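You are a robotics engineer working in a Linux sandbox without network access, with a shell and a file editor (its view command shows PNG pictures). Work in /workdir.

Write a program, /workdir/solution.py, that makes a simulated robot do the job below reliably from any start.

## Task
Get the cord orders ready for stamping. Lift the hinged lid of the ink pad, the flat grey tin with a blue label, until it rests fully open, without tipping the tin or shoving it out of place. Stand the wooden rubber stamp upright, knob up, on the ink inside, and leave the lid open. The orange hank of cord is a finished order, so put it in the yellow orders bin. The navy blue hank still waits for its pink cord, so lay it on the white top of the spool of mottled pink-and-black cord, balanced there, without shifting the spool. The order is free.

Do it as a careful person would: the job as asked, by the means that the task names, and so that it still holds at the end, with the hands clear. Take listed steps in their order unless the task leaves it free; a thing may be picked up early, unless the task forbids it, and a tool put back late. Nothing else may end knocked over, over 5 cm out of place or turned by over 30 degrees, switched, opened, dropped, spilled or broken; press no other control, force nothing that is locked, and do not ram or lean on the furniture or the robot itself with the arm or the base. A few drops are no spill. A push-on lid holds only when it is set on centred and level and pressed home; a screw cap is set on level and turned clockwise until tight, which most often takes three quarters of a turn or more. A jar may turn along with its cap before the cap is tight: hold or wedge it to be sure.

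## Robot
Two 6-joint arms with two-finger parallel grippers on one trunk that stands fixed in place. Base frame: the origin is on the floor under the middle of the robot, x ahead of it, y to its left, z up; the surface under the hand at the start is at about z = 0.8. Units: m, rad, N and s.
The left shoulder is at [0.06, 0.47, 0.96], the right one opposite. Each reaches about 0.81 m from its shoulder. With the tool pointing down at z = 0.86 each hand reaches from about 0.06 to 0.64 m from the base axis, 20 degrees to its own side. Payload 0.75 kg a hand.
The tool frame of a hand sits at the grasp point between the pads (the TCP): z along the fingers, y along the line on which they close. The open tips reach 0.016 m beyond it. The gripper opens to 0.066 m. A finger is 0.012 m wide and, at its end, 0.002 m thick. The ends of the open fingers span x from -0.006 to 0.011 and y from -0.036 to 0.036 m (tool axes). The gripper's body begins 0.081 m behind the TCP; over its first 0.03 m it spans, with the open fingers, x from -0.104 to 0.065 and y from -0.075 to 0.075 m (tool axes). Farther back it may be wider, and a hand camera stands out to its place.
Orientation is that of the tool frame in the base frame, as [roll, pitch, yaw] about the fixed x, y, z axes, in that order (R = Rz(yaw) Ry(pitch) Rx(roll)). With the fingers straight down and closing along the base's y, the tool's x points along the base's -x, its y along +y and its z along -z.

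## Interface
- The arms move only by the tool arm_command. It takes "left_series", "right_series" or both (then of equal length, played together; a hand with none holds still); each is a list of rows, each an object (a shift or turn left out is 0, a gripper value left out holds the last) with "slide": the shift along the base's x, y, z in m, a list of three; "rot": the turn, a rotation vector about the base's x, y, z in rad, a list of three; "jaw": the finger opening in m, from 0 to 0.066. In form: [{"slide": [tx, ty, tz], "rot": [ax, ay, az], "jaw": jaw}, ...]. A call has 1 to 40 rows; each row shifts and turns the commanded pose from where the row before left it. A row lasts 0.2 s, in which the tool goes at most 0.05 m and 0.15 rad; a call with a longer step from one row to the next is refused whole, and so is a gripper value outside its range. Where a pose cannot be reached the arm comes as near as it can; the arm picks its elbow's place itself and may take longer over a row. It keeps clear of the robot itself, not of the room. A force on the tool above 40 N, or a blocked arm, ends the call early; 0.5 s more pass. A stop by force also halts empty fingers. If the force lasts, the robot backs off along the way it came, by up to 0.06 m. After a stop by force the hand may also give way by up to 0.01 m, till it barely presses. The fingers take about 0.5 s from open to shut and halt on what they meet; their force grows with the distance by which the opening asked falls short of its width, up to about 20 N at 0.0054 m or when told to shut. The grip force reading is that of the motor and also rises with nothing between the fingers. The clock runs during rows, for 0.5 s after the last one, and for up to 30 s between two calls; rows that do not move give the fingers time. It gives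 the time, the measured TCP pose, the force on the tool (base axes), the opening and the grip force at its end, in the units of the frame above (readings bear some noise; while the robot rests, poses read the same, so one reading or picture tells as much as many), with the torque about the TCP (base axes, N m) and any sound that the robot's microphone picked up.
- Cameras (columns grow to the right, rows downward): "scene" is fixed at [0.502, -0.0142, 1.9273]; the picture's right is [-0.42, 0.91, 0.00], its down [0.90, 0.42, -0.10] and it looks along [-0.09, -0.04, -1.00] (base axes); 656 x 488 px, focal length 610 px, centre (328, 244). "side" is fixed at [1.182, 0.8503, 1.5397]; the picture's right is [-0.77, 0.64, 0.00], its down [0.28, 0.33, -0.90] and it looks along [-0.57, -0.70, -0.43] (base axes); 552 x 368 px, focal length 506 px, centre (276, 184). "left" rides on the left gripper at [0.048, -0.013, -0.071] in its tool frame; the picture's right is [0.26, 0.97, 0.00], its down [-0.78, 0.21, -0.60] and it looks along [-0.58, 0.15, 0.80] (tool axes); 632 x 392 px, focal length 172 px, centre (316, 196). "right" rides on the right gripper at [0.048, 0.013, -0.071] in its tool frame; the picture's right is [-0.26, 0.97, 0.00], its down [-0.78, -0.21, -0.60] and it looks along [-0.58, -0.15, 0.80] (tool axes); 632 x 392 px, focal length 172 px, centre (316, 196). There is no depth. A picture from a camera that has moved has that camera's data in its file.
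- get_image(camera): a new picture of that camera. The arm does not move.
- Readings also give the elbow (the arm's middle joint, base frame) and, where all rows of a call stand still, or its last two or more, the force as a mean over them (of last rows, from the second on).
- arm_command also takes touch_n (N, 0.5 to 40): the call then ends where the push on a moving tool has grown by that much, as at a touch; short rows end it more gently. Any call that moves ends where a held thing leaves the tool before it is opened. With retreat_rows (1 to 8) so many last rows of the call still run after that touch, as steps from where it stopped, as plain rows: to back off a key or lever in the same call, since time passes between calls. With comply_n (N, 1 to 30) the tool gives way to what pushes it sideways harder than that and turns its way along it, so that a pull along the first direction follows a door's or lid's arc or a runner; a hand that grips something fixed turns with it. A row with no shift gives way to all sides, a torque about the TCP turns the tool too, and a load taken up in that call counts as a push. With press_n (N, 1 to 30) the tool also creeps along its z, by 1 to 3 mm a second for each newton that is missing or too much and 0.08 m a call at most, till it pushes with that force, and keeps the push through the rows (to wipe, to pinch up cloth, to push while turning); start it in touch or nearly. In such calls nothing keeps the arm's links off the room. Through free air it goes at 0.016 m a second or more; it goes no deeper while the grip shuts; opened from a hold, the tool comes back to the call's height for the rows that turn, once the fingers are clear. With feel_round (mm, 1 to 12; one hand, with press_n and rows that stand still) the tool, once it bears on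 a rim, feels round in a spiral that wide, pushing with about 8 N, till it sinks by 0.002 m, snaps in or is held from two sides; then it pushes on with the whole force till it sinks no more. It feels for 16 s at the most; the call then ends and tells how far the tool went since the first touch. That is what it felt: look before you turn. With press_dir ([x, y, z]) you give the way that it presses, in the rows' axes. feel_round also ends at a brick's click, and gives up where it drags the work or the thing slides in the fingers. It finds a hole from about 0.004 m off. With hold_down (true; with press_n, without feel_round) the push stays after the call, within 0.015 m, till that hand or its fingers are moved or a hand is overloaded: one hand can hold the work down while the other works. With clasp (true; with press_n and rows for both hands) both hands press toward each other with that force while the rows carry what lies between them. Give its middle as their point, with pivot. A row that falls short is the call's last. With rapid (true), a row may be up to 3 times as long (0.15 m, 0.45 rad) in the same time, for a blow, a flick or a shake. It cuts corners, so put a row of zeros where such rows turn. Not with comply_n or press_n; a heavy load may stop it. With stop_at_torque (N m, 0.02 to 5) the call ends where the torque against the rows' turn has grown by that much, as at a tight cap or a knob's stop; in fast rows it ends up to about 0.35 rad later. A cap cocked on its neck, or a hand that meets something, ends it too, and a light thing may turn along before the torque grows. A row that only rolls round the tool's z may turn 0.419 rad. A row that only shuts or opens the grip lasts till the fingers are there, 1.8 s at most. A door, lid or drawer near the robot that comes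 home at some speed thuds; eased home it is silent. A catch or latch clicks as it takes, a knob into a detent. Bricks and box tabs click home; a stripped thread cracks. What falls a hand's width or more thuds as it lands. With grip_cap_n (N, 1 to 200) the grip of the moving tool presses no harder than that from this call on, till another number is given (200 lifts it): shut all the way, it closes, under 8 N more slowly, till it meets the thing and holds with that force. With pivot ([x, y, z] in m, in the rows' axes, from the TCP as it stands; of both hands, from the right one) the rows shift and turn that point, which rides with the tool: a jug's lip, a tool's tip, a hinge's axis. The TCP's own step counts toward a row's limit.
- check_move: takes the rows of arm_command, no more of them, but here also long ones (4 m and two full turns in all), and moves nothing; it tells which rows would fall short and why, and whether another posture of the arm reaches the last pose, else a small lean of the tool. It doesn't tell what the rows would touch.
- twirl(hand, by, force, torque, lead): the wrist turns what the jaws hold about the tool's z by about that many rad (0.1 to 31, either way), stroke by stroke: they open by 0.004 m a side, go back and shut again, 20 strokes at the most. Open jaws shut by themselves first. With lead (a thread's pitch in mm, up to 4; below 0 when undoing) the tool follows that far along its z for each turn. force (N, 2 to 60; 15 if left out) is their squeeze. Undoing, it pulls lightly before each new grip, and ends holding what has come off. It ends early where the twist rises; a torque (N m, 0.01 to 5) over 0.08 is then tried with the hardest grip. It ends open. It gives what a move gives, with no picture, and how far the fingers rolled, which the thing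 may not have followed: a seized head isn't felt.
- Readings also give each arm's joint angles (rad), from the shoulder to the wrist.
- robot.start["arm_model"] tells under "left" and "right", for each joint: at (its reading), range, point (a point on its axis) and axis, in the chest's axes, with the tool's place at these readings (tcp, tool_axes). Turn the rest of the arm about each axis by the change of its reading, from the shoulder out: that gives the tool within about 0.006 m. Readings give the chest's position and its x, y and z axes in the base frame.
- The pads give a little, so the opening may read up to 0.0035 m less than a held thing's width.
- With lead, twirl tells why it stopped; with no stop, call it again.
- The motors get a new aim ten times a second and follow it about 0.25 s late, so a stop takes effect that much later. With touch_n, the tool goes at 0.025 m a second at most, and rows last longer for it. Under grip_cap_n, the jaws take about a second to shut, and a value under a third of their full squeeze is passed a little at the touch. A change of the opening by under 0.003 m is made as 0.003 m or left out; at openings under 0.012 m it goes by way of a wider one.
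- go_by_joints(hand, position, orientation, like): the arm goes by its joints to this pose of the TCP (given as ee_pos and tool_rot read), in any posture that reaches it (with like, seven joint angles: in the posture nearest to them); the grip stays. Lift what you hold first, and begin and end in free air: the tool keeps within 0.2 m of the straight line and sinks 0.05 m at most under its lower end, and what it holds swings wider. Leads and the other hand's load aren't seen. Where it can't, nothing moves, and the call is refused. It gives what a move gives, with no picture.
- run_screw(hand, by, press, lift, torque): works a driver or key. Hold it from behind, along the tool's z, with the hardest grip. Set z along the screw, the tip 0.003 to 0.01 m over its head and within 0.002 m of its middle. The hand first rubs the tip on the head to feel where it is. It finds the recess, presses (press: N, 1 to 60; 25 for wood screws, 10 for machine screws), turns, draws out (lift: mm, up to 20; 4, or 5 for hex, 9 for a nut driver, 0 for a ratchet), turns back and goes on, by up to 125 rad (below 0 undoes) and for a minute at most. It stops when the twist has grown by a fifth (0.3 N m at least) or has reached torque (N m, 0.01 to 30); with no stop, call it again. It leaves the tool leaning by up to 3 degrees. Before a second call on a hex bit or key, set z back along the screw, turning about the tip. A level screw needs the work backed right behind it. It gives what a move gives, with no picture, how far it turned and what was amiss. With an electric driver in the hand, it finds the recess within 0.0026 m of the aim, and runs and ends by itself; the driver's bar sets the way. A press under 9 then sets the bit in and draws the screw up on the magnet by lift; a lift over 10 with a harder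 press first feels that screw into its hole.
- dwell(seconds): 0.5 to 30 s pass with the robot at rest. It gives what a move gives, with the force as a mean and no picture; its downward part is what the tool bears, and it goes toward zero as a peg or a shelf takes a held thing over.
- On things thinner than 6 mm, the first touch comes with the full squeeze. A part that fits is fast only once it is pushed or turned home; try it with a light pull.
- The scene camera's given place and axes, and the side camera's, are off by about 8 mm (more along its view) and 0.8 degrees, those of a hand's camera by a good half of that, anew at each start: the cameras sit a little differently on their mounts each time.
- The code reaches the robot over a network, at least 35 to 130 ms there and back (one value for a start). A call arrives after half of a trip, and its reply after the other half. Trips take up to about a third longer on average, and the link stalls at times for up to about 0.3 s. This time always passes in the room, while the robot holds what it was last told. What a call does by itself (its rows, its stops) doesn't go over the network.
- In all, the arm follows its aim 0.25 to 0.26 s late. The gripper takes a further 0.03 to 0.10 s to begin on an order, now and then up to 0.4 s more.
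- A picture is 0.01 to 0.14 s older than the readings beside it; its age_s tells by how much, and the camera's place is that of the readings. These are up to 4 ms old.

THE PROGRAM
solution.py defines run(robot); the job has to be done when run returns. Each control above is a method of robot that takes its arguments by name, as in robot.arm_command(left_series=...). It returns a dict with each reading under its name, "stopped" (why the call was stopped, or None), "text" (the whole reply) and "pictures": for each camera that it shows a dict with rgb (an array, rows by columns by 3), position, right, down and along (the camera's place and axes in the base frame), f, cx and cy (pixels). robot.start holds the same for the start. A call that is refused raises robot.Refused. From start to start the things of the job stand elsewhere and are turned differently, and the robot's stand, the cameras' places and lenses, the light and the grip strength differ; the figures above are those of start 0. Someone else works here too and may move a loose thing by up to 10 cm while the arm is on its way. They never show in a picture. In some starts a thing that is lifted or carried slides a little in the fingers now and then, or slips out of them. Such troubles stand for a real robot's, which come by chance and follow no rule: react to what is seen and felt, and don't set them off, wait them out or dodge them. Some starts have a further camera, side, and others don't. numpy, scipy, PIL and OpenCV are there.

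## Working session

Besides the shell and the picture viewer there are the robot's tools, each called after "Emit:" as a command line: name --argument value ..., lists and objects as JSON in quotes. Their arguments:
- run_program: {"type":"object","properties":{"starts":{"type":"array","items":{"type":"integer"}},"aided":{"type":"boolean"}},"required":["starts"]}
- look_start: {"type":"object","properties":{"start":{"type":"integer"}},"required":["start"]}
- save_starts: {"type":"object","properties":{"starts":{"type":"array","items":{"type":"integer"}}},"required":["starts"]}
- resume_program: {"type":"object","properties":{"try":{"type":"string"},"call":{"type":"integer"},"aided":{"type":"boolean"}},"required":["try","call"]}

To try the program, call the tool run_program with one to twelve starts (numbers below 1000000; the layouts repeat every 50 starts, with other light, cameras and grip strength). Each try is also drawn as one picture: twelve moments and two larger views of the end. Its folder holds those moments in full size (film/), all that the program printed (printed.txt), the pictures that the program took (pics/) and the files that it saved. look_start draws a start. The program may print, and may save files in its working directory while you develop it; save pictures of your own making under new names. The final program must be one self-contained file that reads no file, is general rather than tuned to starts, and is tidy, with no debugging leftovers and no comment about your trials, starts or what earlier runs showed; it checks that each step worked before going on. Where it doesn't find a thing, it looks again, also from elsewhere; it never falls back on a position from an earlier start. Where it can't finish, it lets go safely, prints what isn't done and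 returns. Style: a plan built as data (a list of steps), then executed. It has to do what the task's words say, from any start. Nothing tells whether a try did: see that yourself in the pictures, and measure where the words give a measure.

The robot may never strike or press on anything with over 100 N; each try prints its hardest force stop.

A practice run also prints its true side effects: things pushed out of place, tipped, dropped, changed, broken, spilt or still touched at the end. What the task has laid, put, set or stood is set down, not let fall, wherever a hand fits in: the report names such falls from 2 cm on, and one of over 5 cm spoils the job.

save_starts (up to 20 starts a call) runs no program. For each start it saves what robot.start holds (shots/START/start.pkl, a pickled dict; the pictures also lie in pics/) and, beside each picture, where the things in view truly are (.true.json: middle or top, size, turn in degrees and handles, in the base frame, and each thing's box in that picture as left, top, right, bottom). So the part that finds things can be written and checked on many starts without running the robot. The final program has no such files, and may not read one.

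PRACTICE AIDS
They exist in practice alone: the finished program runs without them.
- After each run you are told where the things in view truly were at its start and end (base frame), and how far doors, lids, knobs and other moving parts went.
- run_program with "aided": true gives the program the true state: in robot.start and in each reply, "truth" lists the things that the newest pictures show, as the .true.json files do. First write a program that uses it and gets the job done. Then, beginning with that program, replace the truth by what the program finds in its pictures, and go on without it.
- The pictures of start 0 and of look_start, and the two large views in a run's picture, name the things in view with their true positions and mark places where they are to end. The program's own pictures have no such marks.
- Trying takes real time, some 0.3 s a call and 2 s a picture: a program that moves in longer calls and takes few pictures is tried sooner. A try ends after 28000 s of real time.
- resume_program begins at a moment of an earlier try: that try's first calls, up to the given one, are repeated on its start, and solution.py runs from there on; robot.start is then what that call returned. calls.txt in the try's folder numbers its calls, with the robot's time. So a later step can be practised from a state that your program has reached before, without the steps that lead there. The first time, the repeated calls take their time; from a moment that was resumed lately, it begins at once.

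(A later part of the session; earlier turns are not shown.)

```bash
cd /workdir && sed -n 1461,1780p solution.py
```

```text
                except Setback:
                    self.spools.pop(names[0])
                else:
                    view.pos, view.rot = arm.camera()
                    offset = offsets[names[0]] = self.things[names[0]].pos - self.spools[names[0]].pos
                    scores[names[0]] = pinkness(view, self.things[names[0]])
            for spool in find_spools(view, likenesses(view)):
                spool.pos = spool.pos - offset
                self.spools.setdefault(self.name_spool(spool), spool)
            for name, spool in self.spools.items():
                self.things.setdefault(name, replace(spool, pos=spool.pos + offset))
            self.park()
        name = max(scores, key=scores.get, default=None)
        if not name or scores[name] < 0.15:
            raise Setback('no spool of pink-and-black cord was found')
        self.spools['pink'] = self.spools.pop(name)
        self.in_scene.discard('pink')
        self.fixes['pink'] = self.spools['pink'].pos, offsets[name]

    # ------------------------------------------------------------ taking and putting

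    def carry(self, name, *goals):
        """Takes a thing to the first of the goals that can be reached, if need be by way of a free spot."""
        for goal in goals:
            plan = best_carry(self.arms, self.things, name, goal)
            if not plan.arm or plan.grasp.cost > 8:
                relay = plan_relay(self.arms, self.things, name, goal, self.things)
                plan = relay if relay.cost + 3 < plan.cost else plan
            if plan.arm:
                break
        self.move(name, plan)

    def move(self, name, plan):
        if not plan.arm:
            raise Setback(f'no way to carry the {name} was found')
        self.put(name, self.take(name, plan))

    def grasp_pose(self, name, plan):
        return self.things[name].place(plan.grasp.pos), self.things[name].rot @ plan.grasp.rot

    def take(self, name, plan):
        arm = plan.arm
        for may_turn in (True, False):
            pos, rot = self.grasp_pose(name, plan)
            arm.travel(over(pos, rot, PICK_HOVER), rot, solids_of(self.things))
            self.look(arm, name)
            better = plan_carry(arm, self.things, name, plan.goal, plan.jaw, like=rot)
            if not better.arm:
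                raise Setback(f'the {name} is out of reach after all')
            alike = norm(rotvec(self.grasp_pose(name, better)[1] @ rot.T)) < 0.3
            plan = better if alike or may_turn else plan
            if alike:
                break
        pos, rot = self.grasp_pose(name, plan)
        arm.reach(pos + 0.035 * UP, rot)
        self.look(arm, name, CLOSE)
        arm.grip(plan.jaw)
        pos, rot = self.grasp_pose(name, plan)
        arm.reach(pos + 0.028 * UP, rot, 0.006)
        if self.things[name].kind == 'hank':
            arm.line(pos + 0.012 * UP, rot, 0.006)
            if arm.touch_down(pos - TIP_GAP * UP, rot, beyond=0.012, early=0.012):
                arm.rise += pos[2] - TIP_GAP - arm.pose[0][2]
        arm.reach(pos, rot, 0.006, 0.0015)
        arm.grip(0)
        if not 0.014 < arm.width < 0.036:
            raise Setback(f'the fingers did not close on the {name}')
        self.held = Held(name, plan, Poses(pos, rot, 0), (arm.rise, arm.twist))
        self.check_hold(name, plan)
        arm.line(pos + 0.04 * UP, rot, 0.01)
        return plan

    def put(self, name, plan):
        arm, goal, put = plan.arm, plan.goal, plan.put
        if goal.target:
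            aside = goal.aside * arm.sign * unit(put.rot[:, 1] * [-1, -1, 0])
            arm.travel(over(put.pos, put.rot, goal.hover) + aside, put.rot, solids_of(self.things, name), plan.load)
            self.check_hold(name, plan)
            self.locate(arm, goal.target, arm.view(plan.load), goal.doubt)
            put, _ = plan_put(arm, self.things, name, plan.grasp, goal, like=put.rot)
            if not np.isfinite(put.cost):
                raise Setback(f'no way to put the {name} down was found')
        hover = over(put.pos, put.rot, goal.hover)
        arm.travel(hover, put.rot, solids_of(self.things, name), plan.load)
        self.check_hold(name, plan)
        arm.reach(put.pos + 0.5 * goal.hover * UP, arm.within_reach(put.pos + 0.5 * goal.hover * UP, put.rot), 0.012)
        arm.line(put.pos + 0.018 * UP, put.rot, 0.008)
        arm.touch_down(put.pos, put.rot, goal.press)
        arm.grip(max(goal.jaw, arm.width + 0.01))
        self.held = None
        rot = put.rot @ plan.grasp.rot.T
        self.things[name] = Thing(self.things[name].kind, put.pos - rot @ plan.grasp.pos, heading_of(rot[:, 0]))
        arm.line(put.pos + 0.5 * goal.hover * UP, put.rot, 0.008)
        arm.line(hover + 0.02 * UP, put.rot)
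        arm.grip(JAW)

    def check_hold(self, name, plan):
        if plan.arm.width < 0.01:
            raise Setback(f'the {name} has slipped from the fingers')

    def recover(self):
        """After a setback: sets down what is held where it came from, opens the hands and lifts them clear."""
        for arm in self.arms:
            if not arm.parked:
                arm.setbacks.append(arm.q)
        held = self.held
        if held and held.plan.arm.width > 0.01:
            held.plan.arm.back_off()
            held.plan.arm.correct(*held.correction)
            self.put(held.name, replace(held.plan, goal=Goal(None, None), put=held.home))
        self.held = None
        for arm in self.arms:
            if arm.width < JAW - 0.004:
                arm.grip(min(arm.width + 0.014, JAW), grip_cap_n=200)
            arm.back_off()
            arm.grip(JAW)

    # ------------------------------------------------------------ the lid

    def in_tin(self, pose):
        return self.things['tin'].place(pose[0]), self.things['tin'].rot @ pose[1]

    def move_stamp_aside(self):
        later = {**self.things, 'tin': replace(self.things['tin'], lid=LID_OPEN)}
        self.move('stamp', plan_relay(self.arms, self.things, 'stamp', ON_INK, later))

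    def stand_stamp_up(self):
        self.move('stamp', plan_righting(self.arms, self.things))

    def open_lid(self):
        """Plans for the lid's angle as the scene camera read it, and again if the hand's camera reads another."""
        tin = self.things['tin']
        for _ in range(3):
            cost, arm, way = plan_lid(self.arms, self.things)
            if not np.isfinite(cost):
                self.make_room()
                return
            arm.travel(*self.in_tin(way.hover()), solids_of(self.things))
            angle = self.look(arm, 'tin', lid_doubt=0.3)
            planned, tin.lid = tin.lid, angle if angle > SHUT else 0.0
            if tin.lid > LID_OPEN - 5 * DEG:
                self.open_from = min(self.open_from, self.seen.get('tin', tin).lid - 5 * DEG)
                return
            if abs(tin.lid - planned) < 8 * DEG:
                (self.swing_lid if isinstance(way, Hook) else self.raise_lid)(arm, way)
                return
        raise Setback("the lid's angle could not be read")

    def make_room(self):
        if np.isfinite(plan_lid(self.arms, without(self.things, 'stamp'))[0]):
            self.move_stamp_aside()
        else:
            self.slide_tin(plan_room(self.arms, self.things))

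    def follow_arc(self, arm, way, start, end, stride):
        """Takes the lid along its arc in short moves, each of which makes up for the last one's error."""
        stops = np.linspace(start, end, int((end - start) / stride) + 2)
        for low, high in zip(stops, stops[1:]):
            arm.play(arm.aim(*self.in_tin(way.along(np.arange(high, low + 0.1 * DEG, -2.5 * DEG)[::-1]))))

    def swing_lid(self, arm, hook):
        hook = route_hook(arm, self.things, Hook(self.things['tin'].lid, hook.spin))
        if not np.isfinite(hook.cost):
            raise Setback('the lid is out of reach after all')
        hover, near, beside = hook.entry(hook.leans[0], hook.sways[0])
        arm.line(*self.in_tin(hover))
        arm.reach(*self.in_tin(near))
        self.look(arm, 'tin', CLOSE)
        arm.reach(*self.in_tin(near), 0.006)
        arm.reach(*self.in_tin(beside), 0.006, 0.0012)
        if self.look(arm, 'tin', CLOSE) < hook.start - 9 * DEG:
            raise Setback('the lid has sunk')
        self.tin_home = self.tin_home or self.seen.get('tin')
        arm.reach(*self.in_tin(hook.along(hook.start)), 0.003, 0.0012)
        if not hook.start:
            self.follow_arc(arm, hook, 0, AJAR - 0.1 * DEG, 15 * DEG)
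            self.things['tin'].lid = AJAR
            arm.line(*self.in_tin(hook.along(AJAR - 8 * DEG)), 0.004)
            hook = replace(hook, start=AJAR - 8 * DEG)
            arm.reach(*self.in_tin(hook.along(hook.start)), 0.004)
            if self.look(arm, 'tin', CLOSE) < AJAR / 2:
                raise Setback('the finger has missed the tab')
        self.follow_arc(arm, hook, hook.start, LID_OPEN + 3 * DEG, 24 * DEG)
        self.things['tin'].lid = LID_OPEN
        self.open_from -= 5 * DEG
        for pose in hook.exit(hook.leans[-1], hook.sways[-1]):
            arm.line(*self.in_tin(pose), 0.008)

    def raise_lid(self, arm, pinch):
        pos, rot = pinch.along(0.0)
        arm.line(*self.in_tin(pinch.hover()))
        arm.reach(*self.in_tin((pos + [0, -0.002, 0.028], rot)))
        self.look(arm, 'tin', CLOSE)
        arm.grip(pinch.jaw)
        arm.reach(*self.in_tin((pos + [0, -0.004, 0.02], rot)), 0.006)
        arm.reach(*self.in_tin((pos + [0, -0.003, 0], rot)), 0.005, 0.0012)
        self.look(arm, 'tin', CLOSE)
        self.tin_home = self.tin_home or self.seen.get('tin')
        arm.reach(*self.in_tin((pos, rot)), 0.003, 0.001)
        arm.grip(0, grip_cap_n=4)
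        if not 0.024 < arm.width < 0.034:
            raise Setback('the fingers did not close on the tab')
        self.follow_arc(arm, pinch, 0, pinch.lift, 7 * DEG)
        arm.grip(pinch.jaw, grip_cap_n=200)
        self.things['tin'].lid = pinch.lift
        pos, rot = self.in_tin(pinch.along(pinch.lift))
        arm.line(pos + 0.06 * UP, rot, 0.01)
        arm.grip(JAW)

    def slide_tin_back(self):
        """Draws the tin back to where it stood, if it has moved while the fingers were at its lid."""
        self.slide_tin(self.tin_home.pos - self.seen['tin'].pos)

    def slide_tin(self, shift):
        cost, arm, (pos, rot) = plan_drag(self.arms, self.things, shift)
        if not np.isfinite(cost):
            raise Setback('no way to slide the tin was found')
        arm.travel(*self.in_tin((pos + DRAG_HOVER * UP, rot)), solids_of(self.things))
        self.look(arm, 'tin', lid_doubt=0.3)
        arm.grip(NARROW_JAW)
        pos, rot = self.in_tin((pos, rot))
        arm.line(pos + 0.012 * UP, rot, 0.005)
        arm.touch_down(pos, rot, 0.012)
        arm.line(arm.pose[0] + shift, rot, 0.005, press_n=3, press_dir=[0, 0, -1])
        self.things['tin'] = replace(self.things['tin'], pos=self.things['tin'].pos + shift, lid=0.0)
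        arm.line(arm.pose[0] + DRAG_HOVER * UP, rot, 0.008)
        arm.grip(JAW)

    # ------------------------------------------------------------ checks

    def lies(self, name, target, half, low, high):
        """Whether a thing's foot is seen within `half` of the target's middle, between two heights."""
        if name not in self.things or target not in self.things:
            return False
        place = self.things[target].local(self.things[name].pos)
        return (np.abs(place[:2]) < half).all() and low < place[2] < high

    def lid_is_open(self):
        """A glint on the rim can take degrees off the lid's reading, so each push to its stop lowers the bar a bit."""
        return 'tin' in self.things and self.things['tin'].lid > self.open_from - 6 * DEG * self.stamp_on_ink()

    def stamp_on_ink(self):
        if not self.lies('stamp', 'tin', INK_HALF, 0.005, 0.02) or self.things['stamp'].fall != UPRIGHT:
            return False
        block = self.things['tin'].local(self.things['stamp'].place(shape_points('stamp')))
        return (np.abs(block - PAD_MIDDLE)[:, :2] < INK_HALF).all()

    def stamp_is_upright(self):
        return 'stamp' not in self.things or self.things['stamp'].fall == UPRIGHT

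    def stamp_clears_lid(self):
        if self.lid_is_open() or 'stamp' not in self.things or 'tin' not in self.things:
            return True
        sweep = self.things['tin'].block(0, 0.022, 0.055, 0.07, 0.1)
        return sweep.distance(self.things['stamp'].place(shape_points('stamp'))).min() > 0.02


# ---------------------------------------------------------------- the plan

@dataclass(eq=False)
class Step:
    aim: str
    done: callable
    act: callable
    needs: tuple = ()
    after: tuple = ()
    tries: int = 6


SPOOL_KNOWN = Step('the spool of pink-and-black cord is picked out', lambda job: 'pink' in job.spools,
                   Job.pick_out_spool, tries=3)
LID_IS_OPEN = Step("the ink pad's lid rests fully open", Job.lid_is_open, Job.open_lid, needs=('tin',), tries=8)
PLAN = [
    SPOOL_KNOWN,
    Step('the orange hank lies in the yellow bin', lambda job: job.lies('orange', 'bin', BIN_HALF - 0.012, -0.01, 0.02),
         lambda job: job.carry('orange', IN_BIN, OVER_BIN), needs=('orange', 'bin')),
    Step('the navy hank lies on the pink spool', lambda job: job.lies('navy', 'pink', 0.028, 0.1, 0.14),
         lambda job: job.carry('navy', ON_SPOOL), needs=('navy', 'pink'), after=(SPOOL_KNOWN,)),
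    Step('the stamp is upright', Job.stamp_is_upright, Job.stand_stamp_up),
    Step('the stamp stands clear of the lid', Job.stamp_clears_lid, Job.move_stamp_aside, tries=4),
    Step('the ink pad is in its place', lambda job: not job.tin_home, Job.slide_tin_back, needs=('tin',), tries=4),
    LID_IS_OPEN,
    Step('the stamp stands on the ink', Job.stamp_on_ink,
         lambda job: job.carry('stamp', ON_INK), needs=('stamp', 'tin'), after=(LID_IS_OPEN,)),
]


def attempt(action, *arguments):
    """Runs an action and says whether it went through."""
    try:
        action(*arguments)
    except (Setback, ValueError, ArithmeticError, LookupError, cv2.error) as setback:
        print('Setback:', setback)
        return False
    return True


def run(robot):
    job, tried = Job(robot), dict.fromkeys(PLAN, 0)
    while True:
        attempt(job.park) or attempt(job.park)
        attempt(job.survey) or attempt(job.survey)
        undone = [step for step in PLAN if not step.done(job)]
        ready = [step for step in undone if tried[step] < step.tries and not set(step.after) & set(undone)]
        if not ready:
            break
        step = ready[0]
        tried[step] += 1
        if not (attempt(step.act, job) if set(step.needs) <= set(job.things) else attempt(job.search, step.needs)):
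            attempt(job.recover) or attempt(job.recover)
    for step in undone:
        print('Not done:', step.aim)
    if not undone:
        print('All done.')
```

Emit:
run_program --starts '[35,36,37,38,39,40,41,42,43,44]'

```text
start 35: the program ran to its end; ended at 278 s after 135 calls; force stops 0; side effects: none; picture: runs/037_start35/film.png
truly, at the start (base frame, m): ink pad's lid middle [0.44, 0.05, 0.818], turned to -0.0 degrees (shut 0.0, open 130.0); rubber stamp middle [0.264, 0.11, 0.839], turned 69.0 degrees; ink pad middle [0.445, 0.048, 0.808], turned -102.0 degrees; orange hank of cord middle [0.283, -0.172, 0.815], turned -18.0 degrees; order bin middle [0.586, -0.267, 0.862], turned -88.0 degrees; navy blue hank of cord middle [0.353, 0.315, 0.815], turned 123.0 degrees; pink camouflage cord spool middle [0.59, -0.02, 0.859], turned 80.0 degrees; white cord spool middle [0.597, 0.166, 0.856], turned -90.0 degrees; pink camouflage cord end middle [0.543, 0.011, 0.804]
truly, at the end (base frame, m): ink pad's lid middle [0.435, 0.025, 0.849], turned to 130.0 degrees (shut 0.0, open 130.0); rubber stamp middle [0.372, 0.049, 0.853], turned 69.0 degrees; ink pad middle [0.375, 0.046, 0.808], turned -110.0 degrees; orange hank of cord middle [0.567, -0.273, 0.819], turned 4.0 degrees; order bin middle [0.587, -0.267, 0.863], turned -88.0 degrees; navy blue hank of cord middle [0.59, -0.02, 0.93], turned -37.0 degrees; pink camouflage cord spool middle [0.59, -0.02, 0.859], turned 80.0 degrees; scale's ON key middle [0.563, -0.485, 0.838], slid to -0.0 (shut 0.0, open 0.004); scale's ZERO key middle [0.563, -0.513, 0.838], slid to -0.0 (shut 0.0, open 0.004); scale's gram and metre key middle [0.563, -0.541, 0.838],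 slid to -0.0 (shut 0.0, open 0.004)
truly, parts that move: ink pad's lid turns from 0 (shut) to 130 (open) degrees: -0 at the start, -0 to 130 on the way, 130 at the end; scale's ON key slides from 0 (shut) to 4 (open) mm: -0 at the start, -0 to -0 on the way, -0 at the end; scale's ZERO key slides from 0 (shut) to 4 (open) mm: -0 at the start, -0 to -0 on the way, -0 at the end; scale's gram and metre key slides from 0 (shut) to 4 (open) mm: -0 at the start, -0 to -0 on the way, -0 at the end; scale pan slides from -2 (shut) to 8 (open) mm: -0 at the start, -0 to -0 on the way, -0 at the end
Setback: the tin is not where it was seen
All done.

start 36: the program ran to its end; ended at 305 s after 141 calls; force stops 0; side effects: none; picture: runs/037_start36/film.png
truly, at the start (base frame, m): ink pad's lid middle [0.371, 0.177, 0.818], turned to -0.0 degrees (shut 0.0, open 130.0); rubber stamp middle [0.282, 0.155, 0.839], turned 88.0 degrees; ink pad middle [0.376, 0.18, 0.808], turned -57.0 degrees; orange hank of cord middle [0.356, -0.051, 0.815], turned 160.0 degrees; order bin middle [0.574, -0.156, 0.862], turned 99.0 degrees; navy blue hank of cord middle [0.496, 0.351, 0.815], turned -79.0 degrees; pink camouflage cord spool middle [0.555, 0.061, 0.859], turned -138.0 degrees; pink camouflage cord end middle [0.573, 0.008, 0.804]
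truly, at the end (base frame, m): ink pad's lid middle [0.428, 0.217, 0.849], turned to 130.0 degrees (shut 0.0, open 130.0); rubber stamp middle [0.372, 0.179, 0.853], turned 123.0 degrees; ink pad middle [0.376, 0.182, 0.808], turned -56.0 degrees; orange hank of cord middle [0.551, -0.164, 0.819], turned -171.0 degrees; order bin middle [0.574, -0.156, 0.863], turned 99.0 degrees; navy blue hank of cord middle [0.557, 0.058, 0.93], turned -42.0 degrees; pink camouflage cord spool middle [0.557, 0.059, 0.859], turned -137.0 degrees; scale's gram and metre key middle [0.563, -0.441, 0.838], slid to -0.0 (shut 0.0, open 0.004); scale's ZERO key middle [0.563, -0.413, 0.838], slid to -0.0 (shut 0.0, open 0.004); scale's ON key middle [0.563, -0.385, 0.838], slid to -0.0 (shut 0.0, open 0.004)
truly, parts that move: ink pad's lid turns from 0 (shut) to 130 (open) degrees: -0 at the start, -0 to 130 on the way, 130 at the end; scale's gram and metre key slides from 0 (shut) to 4 (open) mm: -0 at the start, -0 to -0 on the way, -0 at the end; scale's ZERO key slides from 0 (shut) to 4 (open) mm: -0 at the start, -0 to -0 on the way, -0 at the end; scale's ON key slides from 0 (shut) to 4 (open) mm: -0 at the start, -0 to -0 on the way, -0 at the end; scale pan slides from -2 (shut) to 8 (open) mm: -0 at the start, -0 to -0 on the way, -0 at the end
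Setback: the navy may have been moved
All done.

start 37: the program ran to its end; ended at 243 s after 118 calls; force stops 0; side effects: none; picture: runs/037_start37/film.png
truly, at the start (base frame, m): ink pad's lid middle [0.273, 0.082, 0.818], turned to -0.0 degrees (shut 0.0, open 130.0); rubber stamp middle [0.447, 0.204, 0.839], turned -148.0 degrees; ink pad middle [0.27, 0.079, 0.808], turned 138.0 degrees; orange hank of cord middle [0.272, -0.098, 0.815], turned -6.0 degrees; order bin middle [0.542, -0.242, 0.862], turned 91.0 degrees; navy blue hank of cord middle [0.318, 0.277, 0.815], turned -59.0 degrees; pink camouflage cord spool middle [0.558, -0.006, 0.859], turned -124.0 degrees; white cord spool middle [0.597, 0.216, 0.856], turned -90.0 degrees; pink camouflage cord end middle [0.588, -0.053, 0.804]
truly, at the end (base frame, m): ink pad's lid middle [0.227, 0.029, 0.849], turned to 130.0 degrees (shut 0.0, open 130.0); rubber stamp middle [0.27, 0.079, 0.853], turned 137.0 degrees; ink pad middle [0.269, 0.076, 0.808], turned 138.0 degrees; orange hank of cord middle [0.53, -0.244, 0.819], turned 1.0 degrees; order bin middle [0.542, -0.242, 0.863], turned 91.0 degrees; navy blue hank of cord middle [0.559, -0.01, 0.93], turned -31.0 degrees; pink camouflage cord spool middle [0.558, -0.006, 0.859], turned -124.0 degrees; scale's ZERO key middle [0.563, -0.463, 0.838], slid to -0.0 (shut 0.0, open 0.004); scale's gram and metre key middle [0.563, -0.491, 0.838], slid to -0.0 (shut 0.0, open 0.004); scale's ON key middle [0.563, -0.435, 0.838], slid to -0.0 (shut 0.0, open 0.004)
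truly, parts that move: ink pad's lid turns from 0 (shut) to 130 (open) degrees: -0 at the start, -0 to 130 on the way, 130 at the end; scale's ZERO key slides from 0 (shut) to 4 (open) mm: -0 at the start, -0 to -0 on the way, -0 at the end; scale's gram and metre key slides from 0 (shut) to 4 (open) mm: -0 at the start, -0 to -0 on the way, -0 at the end; scale's ON key slides from 0 (shut) to 4 (open) mm: -0 at the start, -0 to -0 on the way, -0 at the end; scale pan slides from -2 (shut) to 8 (open) mm: -0 at the start, -0 to -0 on the way, -0 at the end
All done.

start 38: the program ran to its end; ended at 292 s after 136 calls; force stops 0; side effects: none; picture: runs/037_start38/film.png
truly, at the start (base frame, m): ink pad's lid middle [0.452, -0.001, 0.818], turned to -0.0 degrees (shut 0.0, open 130.0); rubber stamp middle [0.319, 0.107, 0.839], turned -94.0 degrees; ink pad middle [0.45, -0.006, 0.808], turned 157.0 degrees; orange hank of cord middle [0.42, -0.171, 0.815], turned 110.0 degrees; order bin middle [0.647, -0.21, 0.862], turned 98.0 degrees; navy blue hank of cord middle [0.489, 0.197, 0.815], turned 177.0 degrees; pink camouflage cord spool middle [0.623, 0.042, 0.859], turned 174.0 degrees; pink camouflage cord end middle [0.599, -0.017, 0.804]
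truly, at the end (base frame, m): ink pad's lid middle [0.423, -0.068, 0.849], turned to 130.0 degrees (shut 0.0, open 130.0); rubber stamp middle [0.447, -0.004, 0.853], turned -23.0 degrees; ink pad middle [0.447, -0.01, 0.808], turned 158.0 degrees; orange hank of cord middle [0.606, -0.217, 0.819], turned -171.0 degrees; order bin middle [0.647, -0.21, 0.863], turned 98.0 degrees; navy blue hank of cord middle [0.625, 0.042, 0.93], turned 151.0 degrees; pink camouflage cord spool middle [0.625, 0.043, 0.859], turned 173.0 degrees
truly, parts that move: ink pad's lid turns from 0 (shut) to 130 (open) degrees: -0 at the start, -0 to 130 on the way, 130 at the end; scale's ON key slides from 0 (shut) to 4 (open) mm: -0 at the start, -0 to -0 on the way, -0 at the end; scale's ZERO key slides from 0 (shut) to 4 (open) mm: -0 at the start, -0 to -0 on the way, -0 at the end; scale's gram and metre key slides from 0 (shut) to 4 (open) mm: -0 at the start, -0 to -0 on the way, -0 at the end; scale pan slides from -2 (shut) to 8 (open) mm: -0 at the start, -0 to -0 on the way, -0 at the end
Setback: the navy is not where it was seen
Setback: the navy is not where it was seen
All done.

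start 39: the program ran to its end; ended at 614 s after 302 calls; force stops 0; side effects: none; picture: runs/037_start39/film.png
truly, at the start (base frame, m): ink pad's lid middle [0.393, -0.093, 0.818], turned to -0.0 degrees (shut 0.0, open 130.0); rubber stamp middle [0.449, 0.116, 0.839], turned 88.0 degrees; ink pad middle [0.388, -0.093, 0.808], turned 85.0 degrees; orange hank of cord middle [0.331, -0.226, 0.815], turned 158.0 degrees; order bin middle [0.608, -0.276, 0.862], turned 98.0 degrees; navy blue hank of cord middle [0.352, 0.201, 0.815], turned -24.0 degrees; pink camouflage cord spool middle [0.542, -0.071, 0.859], turned 172.0 degrees; pink camouflage cord end middle [0.513, -0.119, 0.804]; white cord spool middle [0.597, 0.166, 0.856], turned -90.0 degrees
truly, at the end (base frame, m): ink pad's lid middle [0.402, -0.105, 0.818], turned to -0.0 degrees (shut 0.0, open 130.0); rubber stamp middle [0.449, 0.116, 0.839], turned 88.0 degrees; ink pad middle [0.397, -0.105, 0.808], turned 85.0 degrees; orange hank of cord middle [0.574, -0.28, 0.819], turned -173.0 degrees; order bin middle [0.608, -0.276, 0.863], turned 98.0 degrees; navy blue hank of cord middle [0.544, -0.073, 0.93], turned -59.0 degrees; pink camouflage cord spool middle [0.542, -0.071, 0.859], turned 172.0 degrees; scale's ON key middle [0.563, -0.485, 0.838], slid to -0.0 (shut 0.0, open 0.004); scale's ZERO key middle [0.563, -0.513, 0.838], slid to -0.0 (shut 0.0, open 0.004); scale's gram and metre key middle [0.563, -0.541, 0.838], slid to -0.0 (shut 0.0, open 0.004)
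truly, parts that move: ink pad's lid turns from 0 (shut) to 130 (open) degrees: -0 at the start, -0 to -0 on the way, -0 at the end; scale's ON key slides from 0 (shut) to 4 (open) mm: -0 at the start, -0 to -0 on the way, -0 at the end; scale's ZERO key slides from 0 (shut) to 4 (open) mm: -0 at the start, -0 to -0 on the way, -0 at the end; scale's gram and metre key slides from 0 (shut) to 4 (open) mm: -0 at the start, -0 to -0 on the way, -0 at the end; scale pan slides from -2 (shut) to 8 (open) mm: -0 at the start, -0 to -0 on the way, -0 at the end
Setback: the left hand met something on its way down
Not done: the ink pad's lid rests fully open
Not done: the stamp stands on the ink

start 40: the program ran to its end; ended at 396 s after 198 calls; force stops 5, the hardest at 40 N; side effects: none; picture: runs/037_start40/film.png
truly, at the start (base frame, m): ink pad's lid middle [0.32, 0.086, 0.818], turned to -0.0 degrees (shut 0.0, open 130.0); rubber stamp middle [0.326, 0.198, 0.839], turned 118.0 degrees; ink pad middle [0.325, 0.087, 0.808], turned -77.0 degrees; orange hank of cord middle [0.381, -0.071, 0.815], turned -106.0 degrees; order bin middle [0.569, -0.095, 0.862], turned 88.0 degrees; navy blue hank of cord middle [0.414, 0.35, 0.815], turned -153.0 degrees; pink camouflage cord spool middle [0.587, 0.069, 0.859], turned -126.0 degrees; white cord spool middle [0.597, 0.266, 0.856], turned -90.0 degrees; scale's gram and metre key middle [0.563, -0.441, 0.838], slid to -0.0 (shut 0.0, open 0.004); scale's ZERO key middle [0.563, -0.413, 0.838], slid to -0.0 (shut 0.0, open 0.004); scale's ON key middle [0.563, -0.385, 0.838], slid to -0.0 (shut 0.0, open 0.004)
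truly, at the end (base frame, m): ink pad's lid middle [0.389, 0.102, 0.849], turned to 130.0 degrees (shut 0.0, open 130.0); rubber stamp middle [0.322, 0.093, 0.853], turned 103.0 degrees; ink pad middle [0.327, 0.088, 0.808], turned -77.0 degrees; orange hank of cord middle [0.526, -0.095, 0.819], turned 178.0 degrees; order bin middle [0.569, -0.095, 0.862], turned 88.0 degrees; navy blue hank of cord middle [0.576, 0.078, 0.93], turned 158.0 degrees; pink camouflage cord spool middle [0.587, 0.069, 0.859], turned -126.0 degrees; scale's gram and metre key middle [0.563, -0.441, 0.838], slid to -0.0 (shut 0.0, open 0.004); scale's ZERO key middle [0.563, -0.413, 0.838], slid to -0.0 (shut 0.0, open 0.004); scale's ON key middle [0.563, -0.385, 0.838], slid to -0.0 (shut 0.0, open 0.004)
truly, parts that move: ink pad's lid turns from 0 (shut) to 130 (open) degrees: -0 at the start, -0 to 130 on the way, 130 at the end; scale's gram and metre key slides from 0 (shut) to 4 (open) mm: -0 at the start, -0 to -0 on the way, -0 at the end; scale's ZERO key slides from 0 (shut) to 4 (open) mm: -0 at the start, -0 to -0 on the way, -0 at the end; scale's ON key slides from 0 (shut) to 4 (open) mm: -0 at the start, -0 to -0 on the way, -0 at the end; scale pan slides from -2 (shut) to 8 (open) mm: -0 at the start, -0 to -0 on the way, -0 at the end
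Setback: the right arm stopped: stopped in row 3 (right hand): the force on the tool passed its limit at 40 N (the readings are from after the stop); the commanded pose is now the measured one
Setback: the right arm stopped: stopped in row 3 (right hand): the force on the tool passed its limit at 40 N (the readings are from after the stop); the commanded pose is now the measured one
Setback: the right arm stopped: stopped in row 4 (right hand): the force on the tool passed its limit at 40 N (the readings are from after the stop); the commanded pose is now the measured one
Setback: the right arm stopped: stopped in row 4 (right hand): the force on the tool passed its limit at 40 N (the readings are from after the stop); the commanded pose is now the measured one
Setback: the right arm stopped: stopped in row 4 (right hand): the force on the tool passed its limit at 40 N (the readings are from after the stop); the commanded pose is now the measured one
Setback: the stamp may have been moved
All done.

start 41: the program ran to its end; ended at 283 s after 140 calls; force stops 0; side effects: none; picture: runs/037_start41/film.png
truly, at the start (base frame, m): ink pad's lid middle [0.433, 0.141, 0.818], turned to -0.0 degrees (shut 0.0, open 130.0); rubber stamp middle [0.323, 0.215, 0.839], turned -110.0 degrees; ink pad middle [0.438, 0.144, 0.808], turned -63.0 degrees; orange hank of cord middle [0.313, -0.021, 0.815], turned 134.0 degrees; order bin middle [0.586, -0.131, 0.862], turned 157.0 degrees; navy blue hank of cord middle [0.453, 0.34, 0.815], turned 119.0 degrees; pink camouflage cord spool middle [0.615, 0.095, 0.859], turned -175.0 degrees; pink camouflage cord end middle [0.597, 0.042, 0.804]
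truly, at the end (base frame, m): ink pad's lid middle [0.497, 0.173, 0.849], turned to 130.0 degrees (shut 0.0, open 130.0); rubber stamp middle [0.436, 0.143, 0.853], turned -64.0 degrees; ink pad middle [0.44, 0.145, 0.808], turned -63.0 degrees; orange hank of cord middle [0.569, -0.169, 0.819], turned 67.0 degrees; order bin middle [0.586, -0.131, 0.863], turned 157.0 degrees; navy blue hank of cord middle [0.618, 0.096, 0.93], turned 138.0 degrees; pink camouflage cord spool middle [0.616, 0.094, 0.859], turned -175.0 degrees
truly, parts that move: ink pad's lid turns from 0 (shut) to 130 (open) degrees: -0 at the start, -0 to 130 on the way, 130 at the end; scale's ON key slides from 0 (shut) to 4 (open) mm: -0 at the start, -0 to -0 on the way, -0 at the end; scale's ZERO key slides from 0 (shut) to 4 (open) mm: -0 at the start, -0 to -0 on the way, -0 at the end; scale pan slides from -2 (shut) to 8 (open) mm: -0 at the start, -0 to -0 on the way, -0 at the end; scale's gram and metre key slides from 0 (shut) to 4 (open) mm: -0 at the start, -0 to -0 on the way, -0 at the end
Setback: the navy is not where it was seen
All done.

start 42: the program ran to its end; ended at 599 s after 291 calls; force stops 3, the hardest at 40 N; side effects: none; picture: runs/037_start42/film.png
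truly, at the start (base frame, m): ink pad's lid middle [0.467, 0.039, 0.818], turned to -0.0 degrees (shut 0.0, open 130.0); rubber stamp middle [0.378, 0.179, 0.839], turned 32.0 degrees; ink pad middle [0.466, 0.044, 0.808], turned 10.0 degrees; orange hank of cord middle [0.319, -0.159, 0.815], turned 105.0 degrees; order bin middle [0.572, -0.211, 0.862], turned -95.0 degrees; navy blue hank of cord middle [0.433, 0.354, 0.815], turned -80.0 degrees; pink camouflage cord spool middle [0.6, -0.059, 0.859], turned 81.0 degrees; white cord spool middle [0.597, 0.216, 0.856], turned -90.0 degrees; pink camouflage cord end middle [0.553, -0.029, 0.804]
truly, at the end (base frame, m): ink pad's lid middle [0.455, 0.107, 0.849], turned to 130.0 degrees (shut 0.0, open 130.0); rubber stamp middle [0.465, 0.044, 0.853], turned 9.0 degrees; ink pad middle [0.465, 0.044, 0.808], turned 9.0 degrees; orange hank of cord middle [0.548, -0.211, 0.819], turned 175.0 degrees; order bin middle [0.572, -0.211, 0.863], turned -95.0 degrees; navy blue hank of cord middle [0.437, 0.359, 0.815], turned -81.0 degrees; pink camouflage cord spool middle [0.6, -0.059, 0.859], turned 81.0 degrees; scale's ZERO key middle [0.563, -0.463, 0.838], slid to -0.0 (shut 0.0, open 0.004); scale's gram and metre key middle [0.563, -0.491, 0.838], slid to -0.0 (shut 0.0, open 0.004); scale's ON key middle [0.563, -0.435, 0.838], slid to -0.0 (shut 0.0, open 0.004)
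truly, parts that move: ink pad's lid turns from 0 (shut) to 130 (open) degrees: -0 at the start, -0 to 130 on the way, 130 at the end; scale's ZERO key slides from 0 (shut) to 4 (open) mm: -0 at the start, -0 to -0 on the way, -0 at the end; scale's gram and metre key slides from 0 (shut) to 4 (open) mm: -0 at the start, -0 to -0 on the way, -0 at the end; scale's ON key slides from 0 (shut) to 4 (open) mm: -0 at the start, -0 to -0 on the way, -0 at the end; scale pan slides from -2 (shut) to 8 (open) mm: -0 at the start, -0 to -0 on the way, -0 at the end
Setback: the pink is not where it was seen
Setback: no way to put the navy down was found
Setback: the left arm stopped: stopped in row 40 (left hand): the force on the tool passed its limit at 40 N (the readings are from after the stop); the commanded pose is now the measured one
Setback: the left arm stopped: stopped in row 40 (left hand): the force on the tool passed its limit at 40 N (the readings are from after the stop); the commanded pose is now the measured one
Setback: the left arm stopped: stopped in row 40 (left hand): the force on the tool passed its limit at 40 N (the readings are from after the stop); the commanded pose is now the measured one
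Setback: the pink is not where it was seen
Not done: the navy hank lies on the pink spool

start 43: the program ran to its end; ended at 260 s after 129 calls; force stops 0; side effects: none; picture: runs/037_start43/film.png
truly, at the start (base frame, m): ink pad's lid middle [0.408, -0.04, 0.818], turned to -0.0 degrees (shut 0.0, open 130.0); rubber stamp middle [0.288, 0.086, 0.839], turned -1.0 degrees; ink pad middle [0.413, -0.04, 0.808], turned -91.0 degrees; orange hank of cord middle [0.275, -0.166, 0.815], turned 10.0 degrees; order bin middle [0.531, -0.219, 0.862], turned 98.0 degrees; navy blue hank of cord middle [0.431, 0.332, 0.815], turned 24.0 degrees; pink camouflage cord spool middle [0.597, 0.046, 0.859], turned 177.0 degrees; white cord spool middle [0.597, 0.216, 0.856], turned -90.0 degrees; pink camouflage cord end middle [0.572, -0.004, 0.804]
truly, at the end (base frame, m): ink pad's lid middle [0.475, -0.037, 0.849], turned to 129.9 degrees (shut 0.0, open 130.0); rubber stamp middle [0.407, -0.037, 0.853], turned -89.0 degrees; ink pad middle [0.412, -0.038, 0.808], turned -89.0 degrees; orange hank of cord middle [0.531, -0.223, 0.819], turned 7.0 degrees; order bin middle [0.531, -0.219, 0.863], turned 98.0 degrees; navy blue hank of cord middle [0.597, 0.043, 0.93], turned -45.0 degrees; pink camouflage cord spool middle [0.597, 0.046, 0.859], turned 177.0 degrees; scale's ZERO key middle [0.563, -0.463, 0.838], slid to -0.0 (shut 0.0, open 0.004); scale's gram and metre key middle [0.563, -0.491, 0.838], slid to -0.0 (shut 0.0, open 0.004); scale's ON key middle [0.563, -0.435, 0.838], slid to -0.0 (shut 0.0, open 0.004)
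truly, parts that move: ink pad's lid turns from 0 (shut) to 130 (open) degrees: -0 at the start, -0 to 130 on the way, 129.9 at the end; scale's ZERO key slides from 0 (shut) to 4 (open) mm: -0 at the start, -0 to -0 on the way, -0 at the end; scale's gram and metre key slides from 0 (shut) to 4 (open) mm: -0 at the start, -0 to -0 on the way, -0 at the end; scale's ON key slides from 0 (shut) to 4 (open) mm: -0 at the start, -0 to -0 on the way, -0 at the end; scale pan slides from -2 (shut) to 8 (open) mm: -0 at the start, -0 to -0 on the way, -0 at the end
All done.

start 44: the program ran to its end; ended at 398 s after 174 calls; force stops 0; side effects: none; picture: runs/037_start44/film.png
truly, at the start (base frame, m): ink pad's lid middle [0.278, 0.084, 0.818], turned to -0.0 degrees (shut 0.0, open 130.0); rubber stamp middle [0.317, 0.22, 0.839], turned 37.0 degrees; ink pad middle [0.276, 0.079, 0.808], turned 164.0 degrees; orange hank of cord middle [0.333, -0.111, 0.815], turned -160.0 degrees; order bin middle [0.646, -0.145, 0.862], turned -8.0 degrees; navy blue hank of cord middle [0.458, 0.338, 0.815], turned 140.0 degrees; pink camouflage cord spool middle [0.548, 0.129, 0.859], turned -179.0 degrees; pink camouflage cord end middle [0.527, 0.077, 0.804]; white cord spool middle [0.597, 0.266, 0.856], turned -90.0 degrees
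truly, at the end (base frame, m): ink pad's lid middle [0.259, 0.015, 0.849], turned to 130.0 degrees (shut 0.0, open 130.0); rubber stamp middle [0.276, 0.08, 0.853], turned -15.0 degrees; ink pad middle [0.275, 0.076, 0.808], turned 165.0 degrees; orange hank of cord middle [0.639, -0.189, 0.819], turned -94.0 degrees; order bin middle [0.646, -0.145, 0.863], turned -8.0 degrees; navy blue hank of cord middle [0.548, 0.128, 0.93], turned 139.0 degrees; pink camouflage cord spool middle [0.548, 0.129, 0.859], turned -179.0 degrees; scale's gram and metre key middle [0.563, -0.441, 0.838], slid to -0.0 (shut 0.0, open 0.004); scale's ZERO key middle [0.563, -0.413, 0.838], slid to -0.0 (shut 0.0, open 0.004); scale's ON key middle [0.563, -0.385, 0.838], slid to -0.0 (shut 0.0, open 0.004)
truly, parts that move: ink pad's lid turns from 0 (shut) to 130 (open) degrees: -0 at the start, -0 to 130 on the way, 130 at the end; scale's gram and metre key slides from 0 (shut) to 4 (open) mm: -0 at the start, -0 to -0 on the way, -0 at the end; scale's ZERO key slides from 0 (shut) to 4 (open) mm: -0 at the start, -0 to -0 on the way, -0 at the end; scale's ON key slides from 0 (shut) to 4 (open) mm: -0 at the start, -0 to -0 on the way, -0 at the end; scale pan slides from -2 (shut) to 8 (open) mm: -0 at the start, -0 to -0 on the way, -0 at the end
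Setback: no way to put the orange down was found
All done.
```

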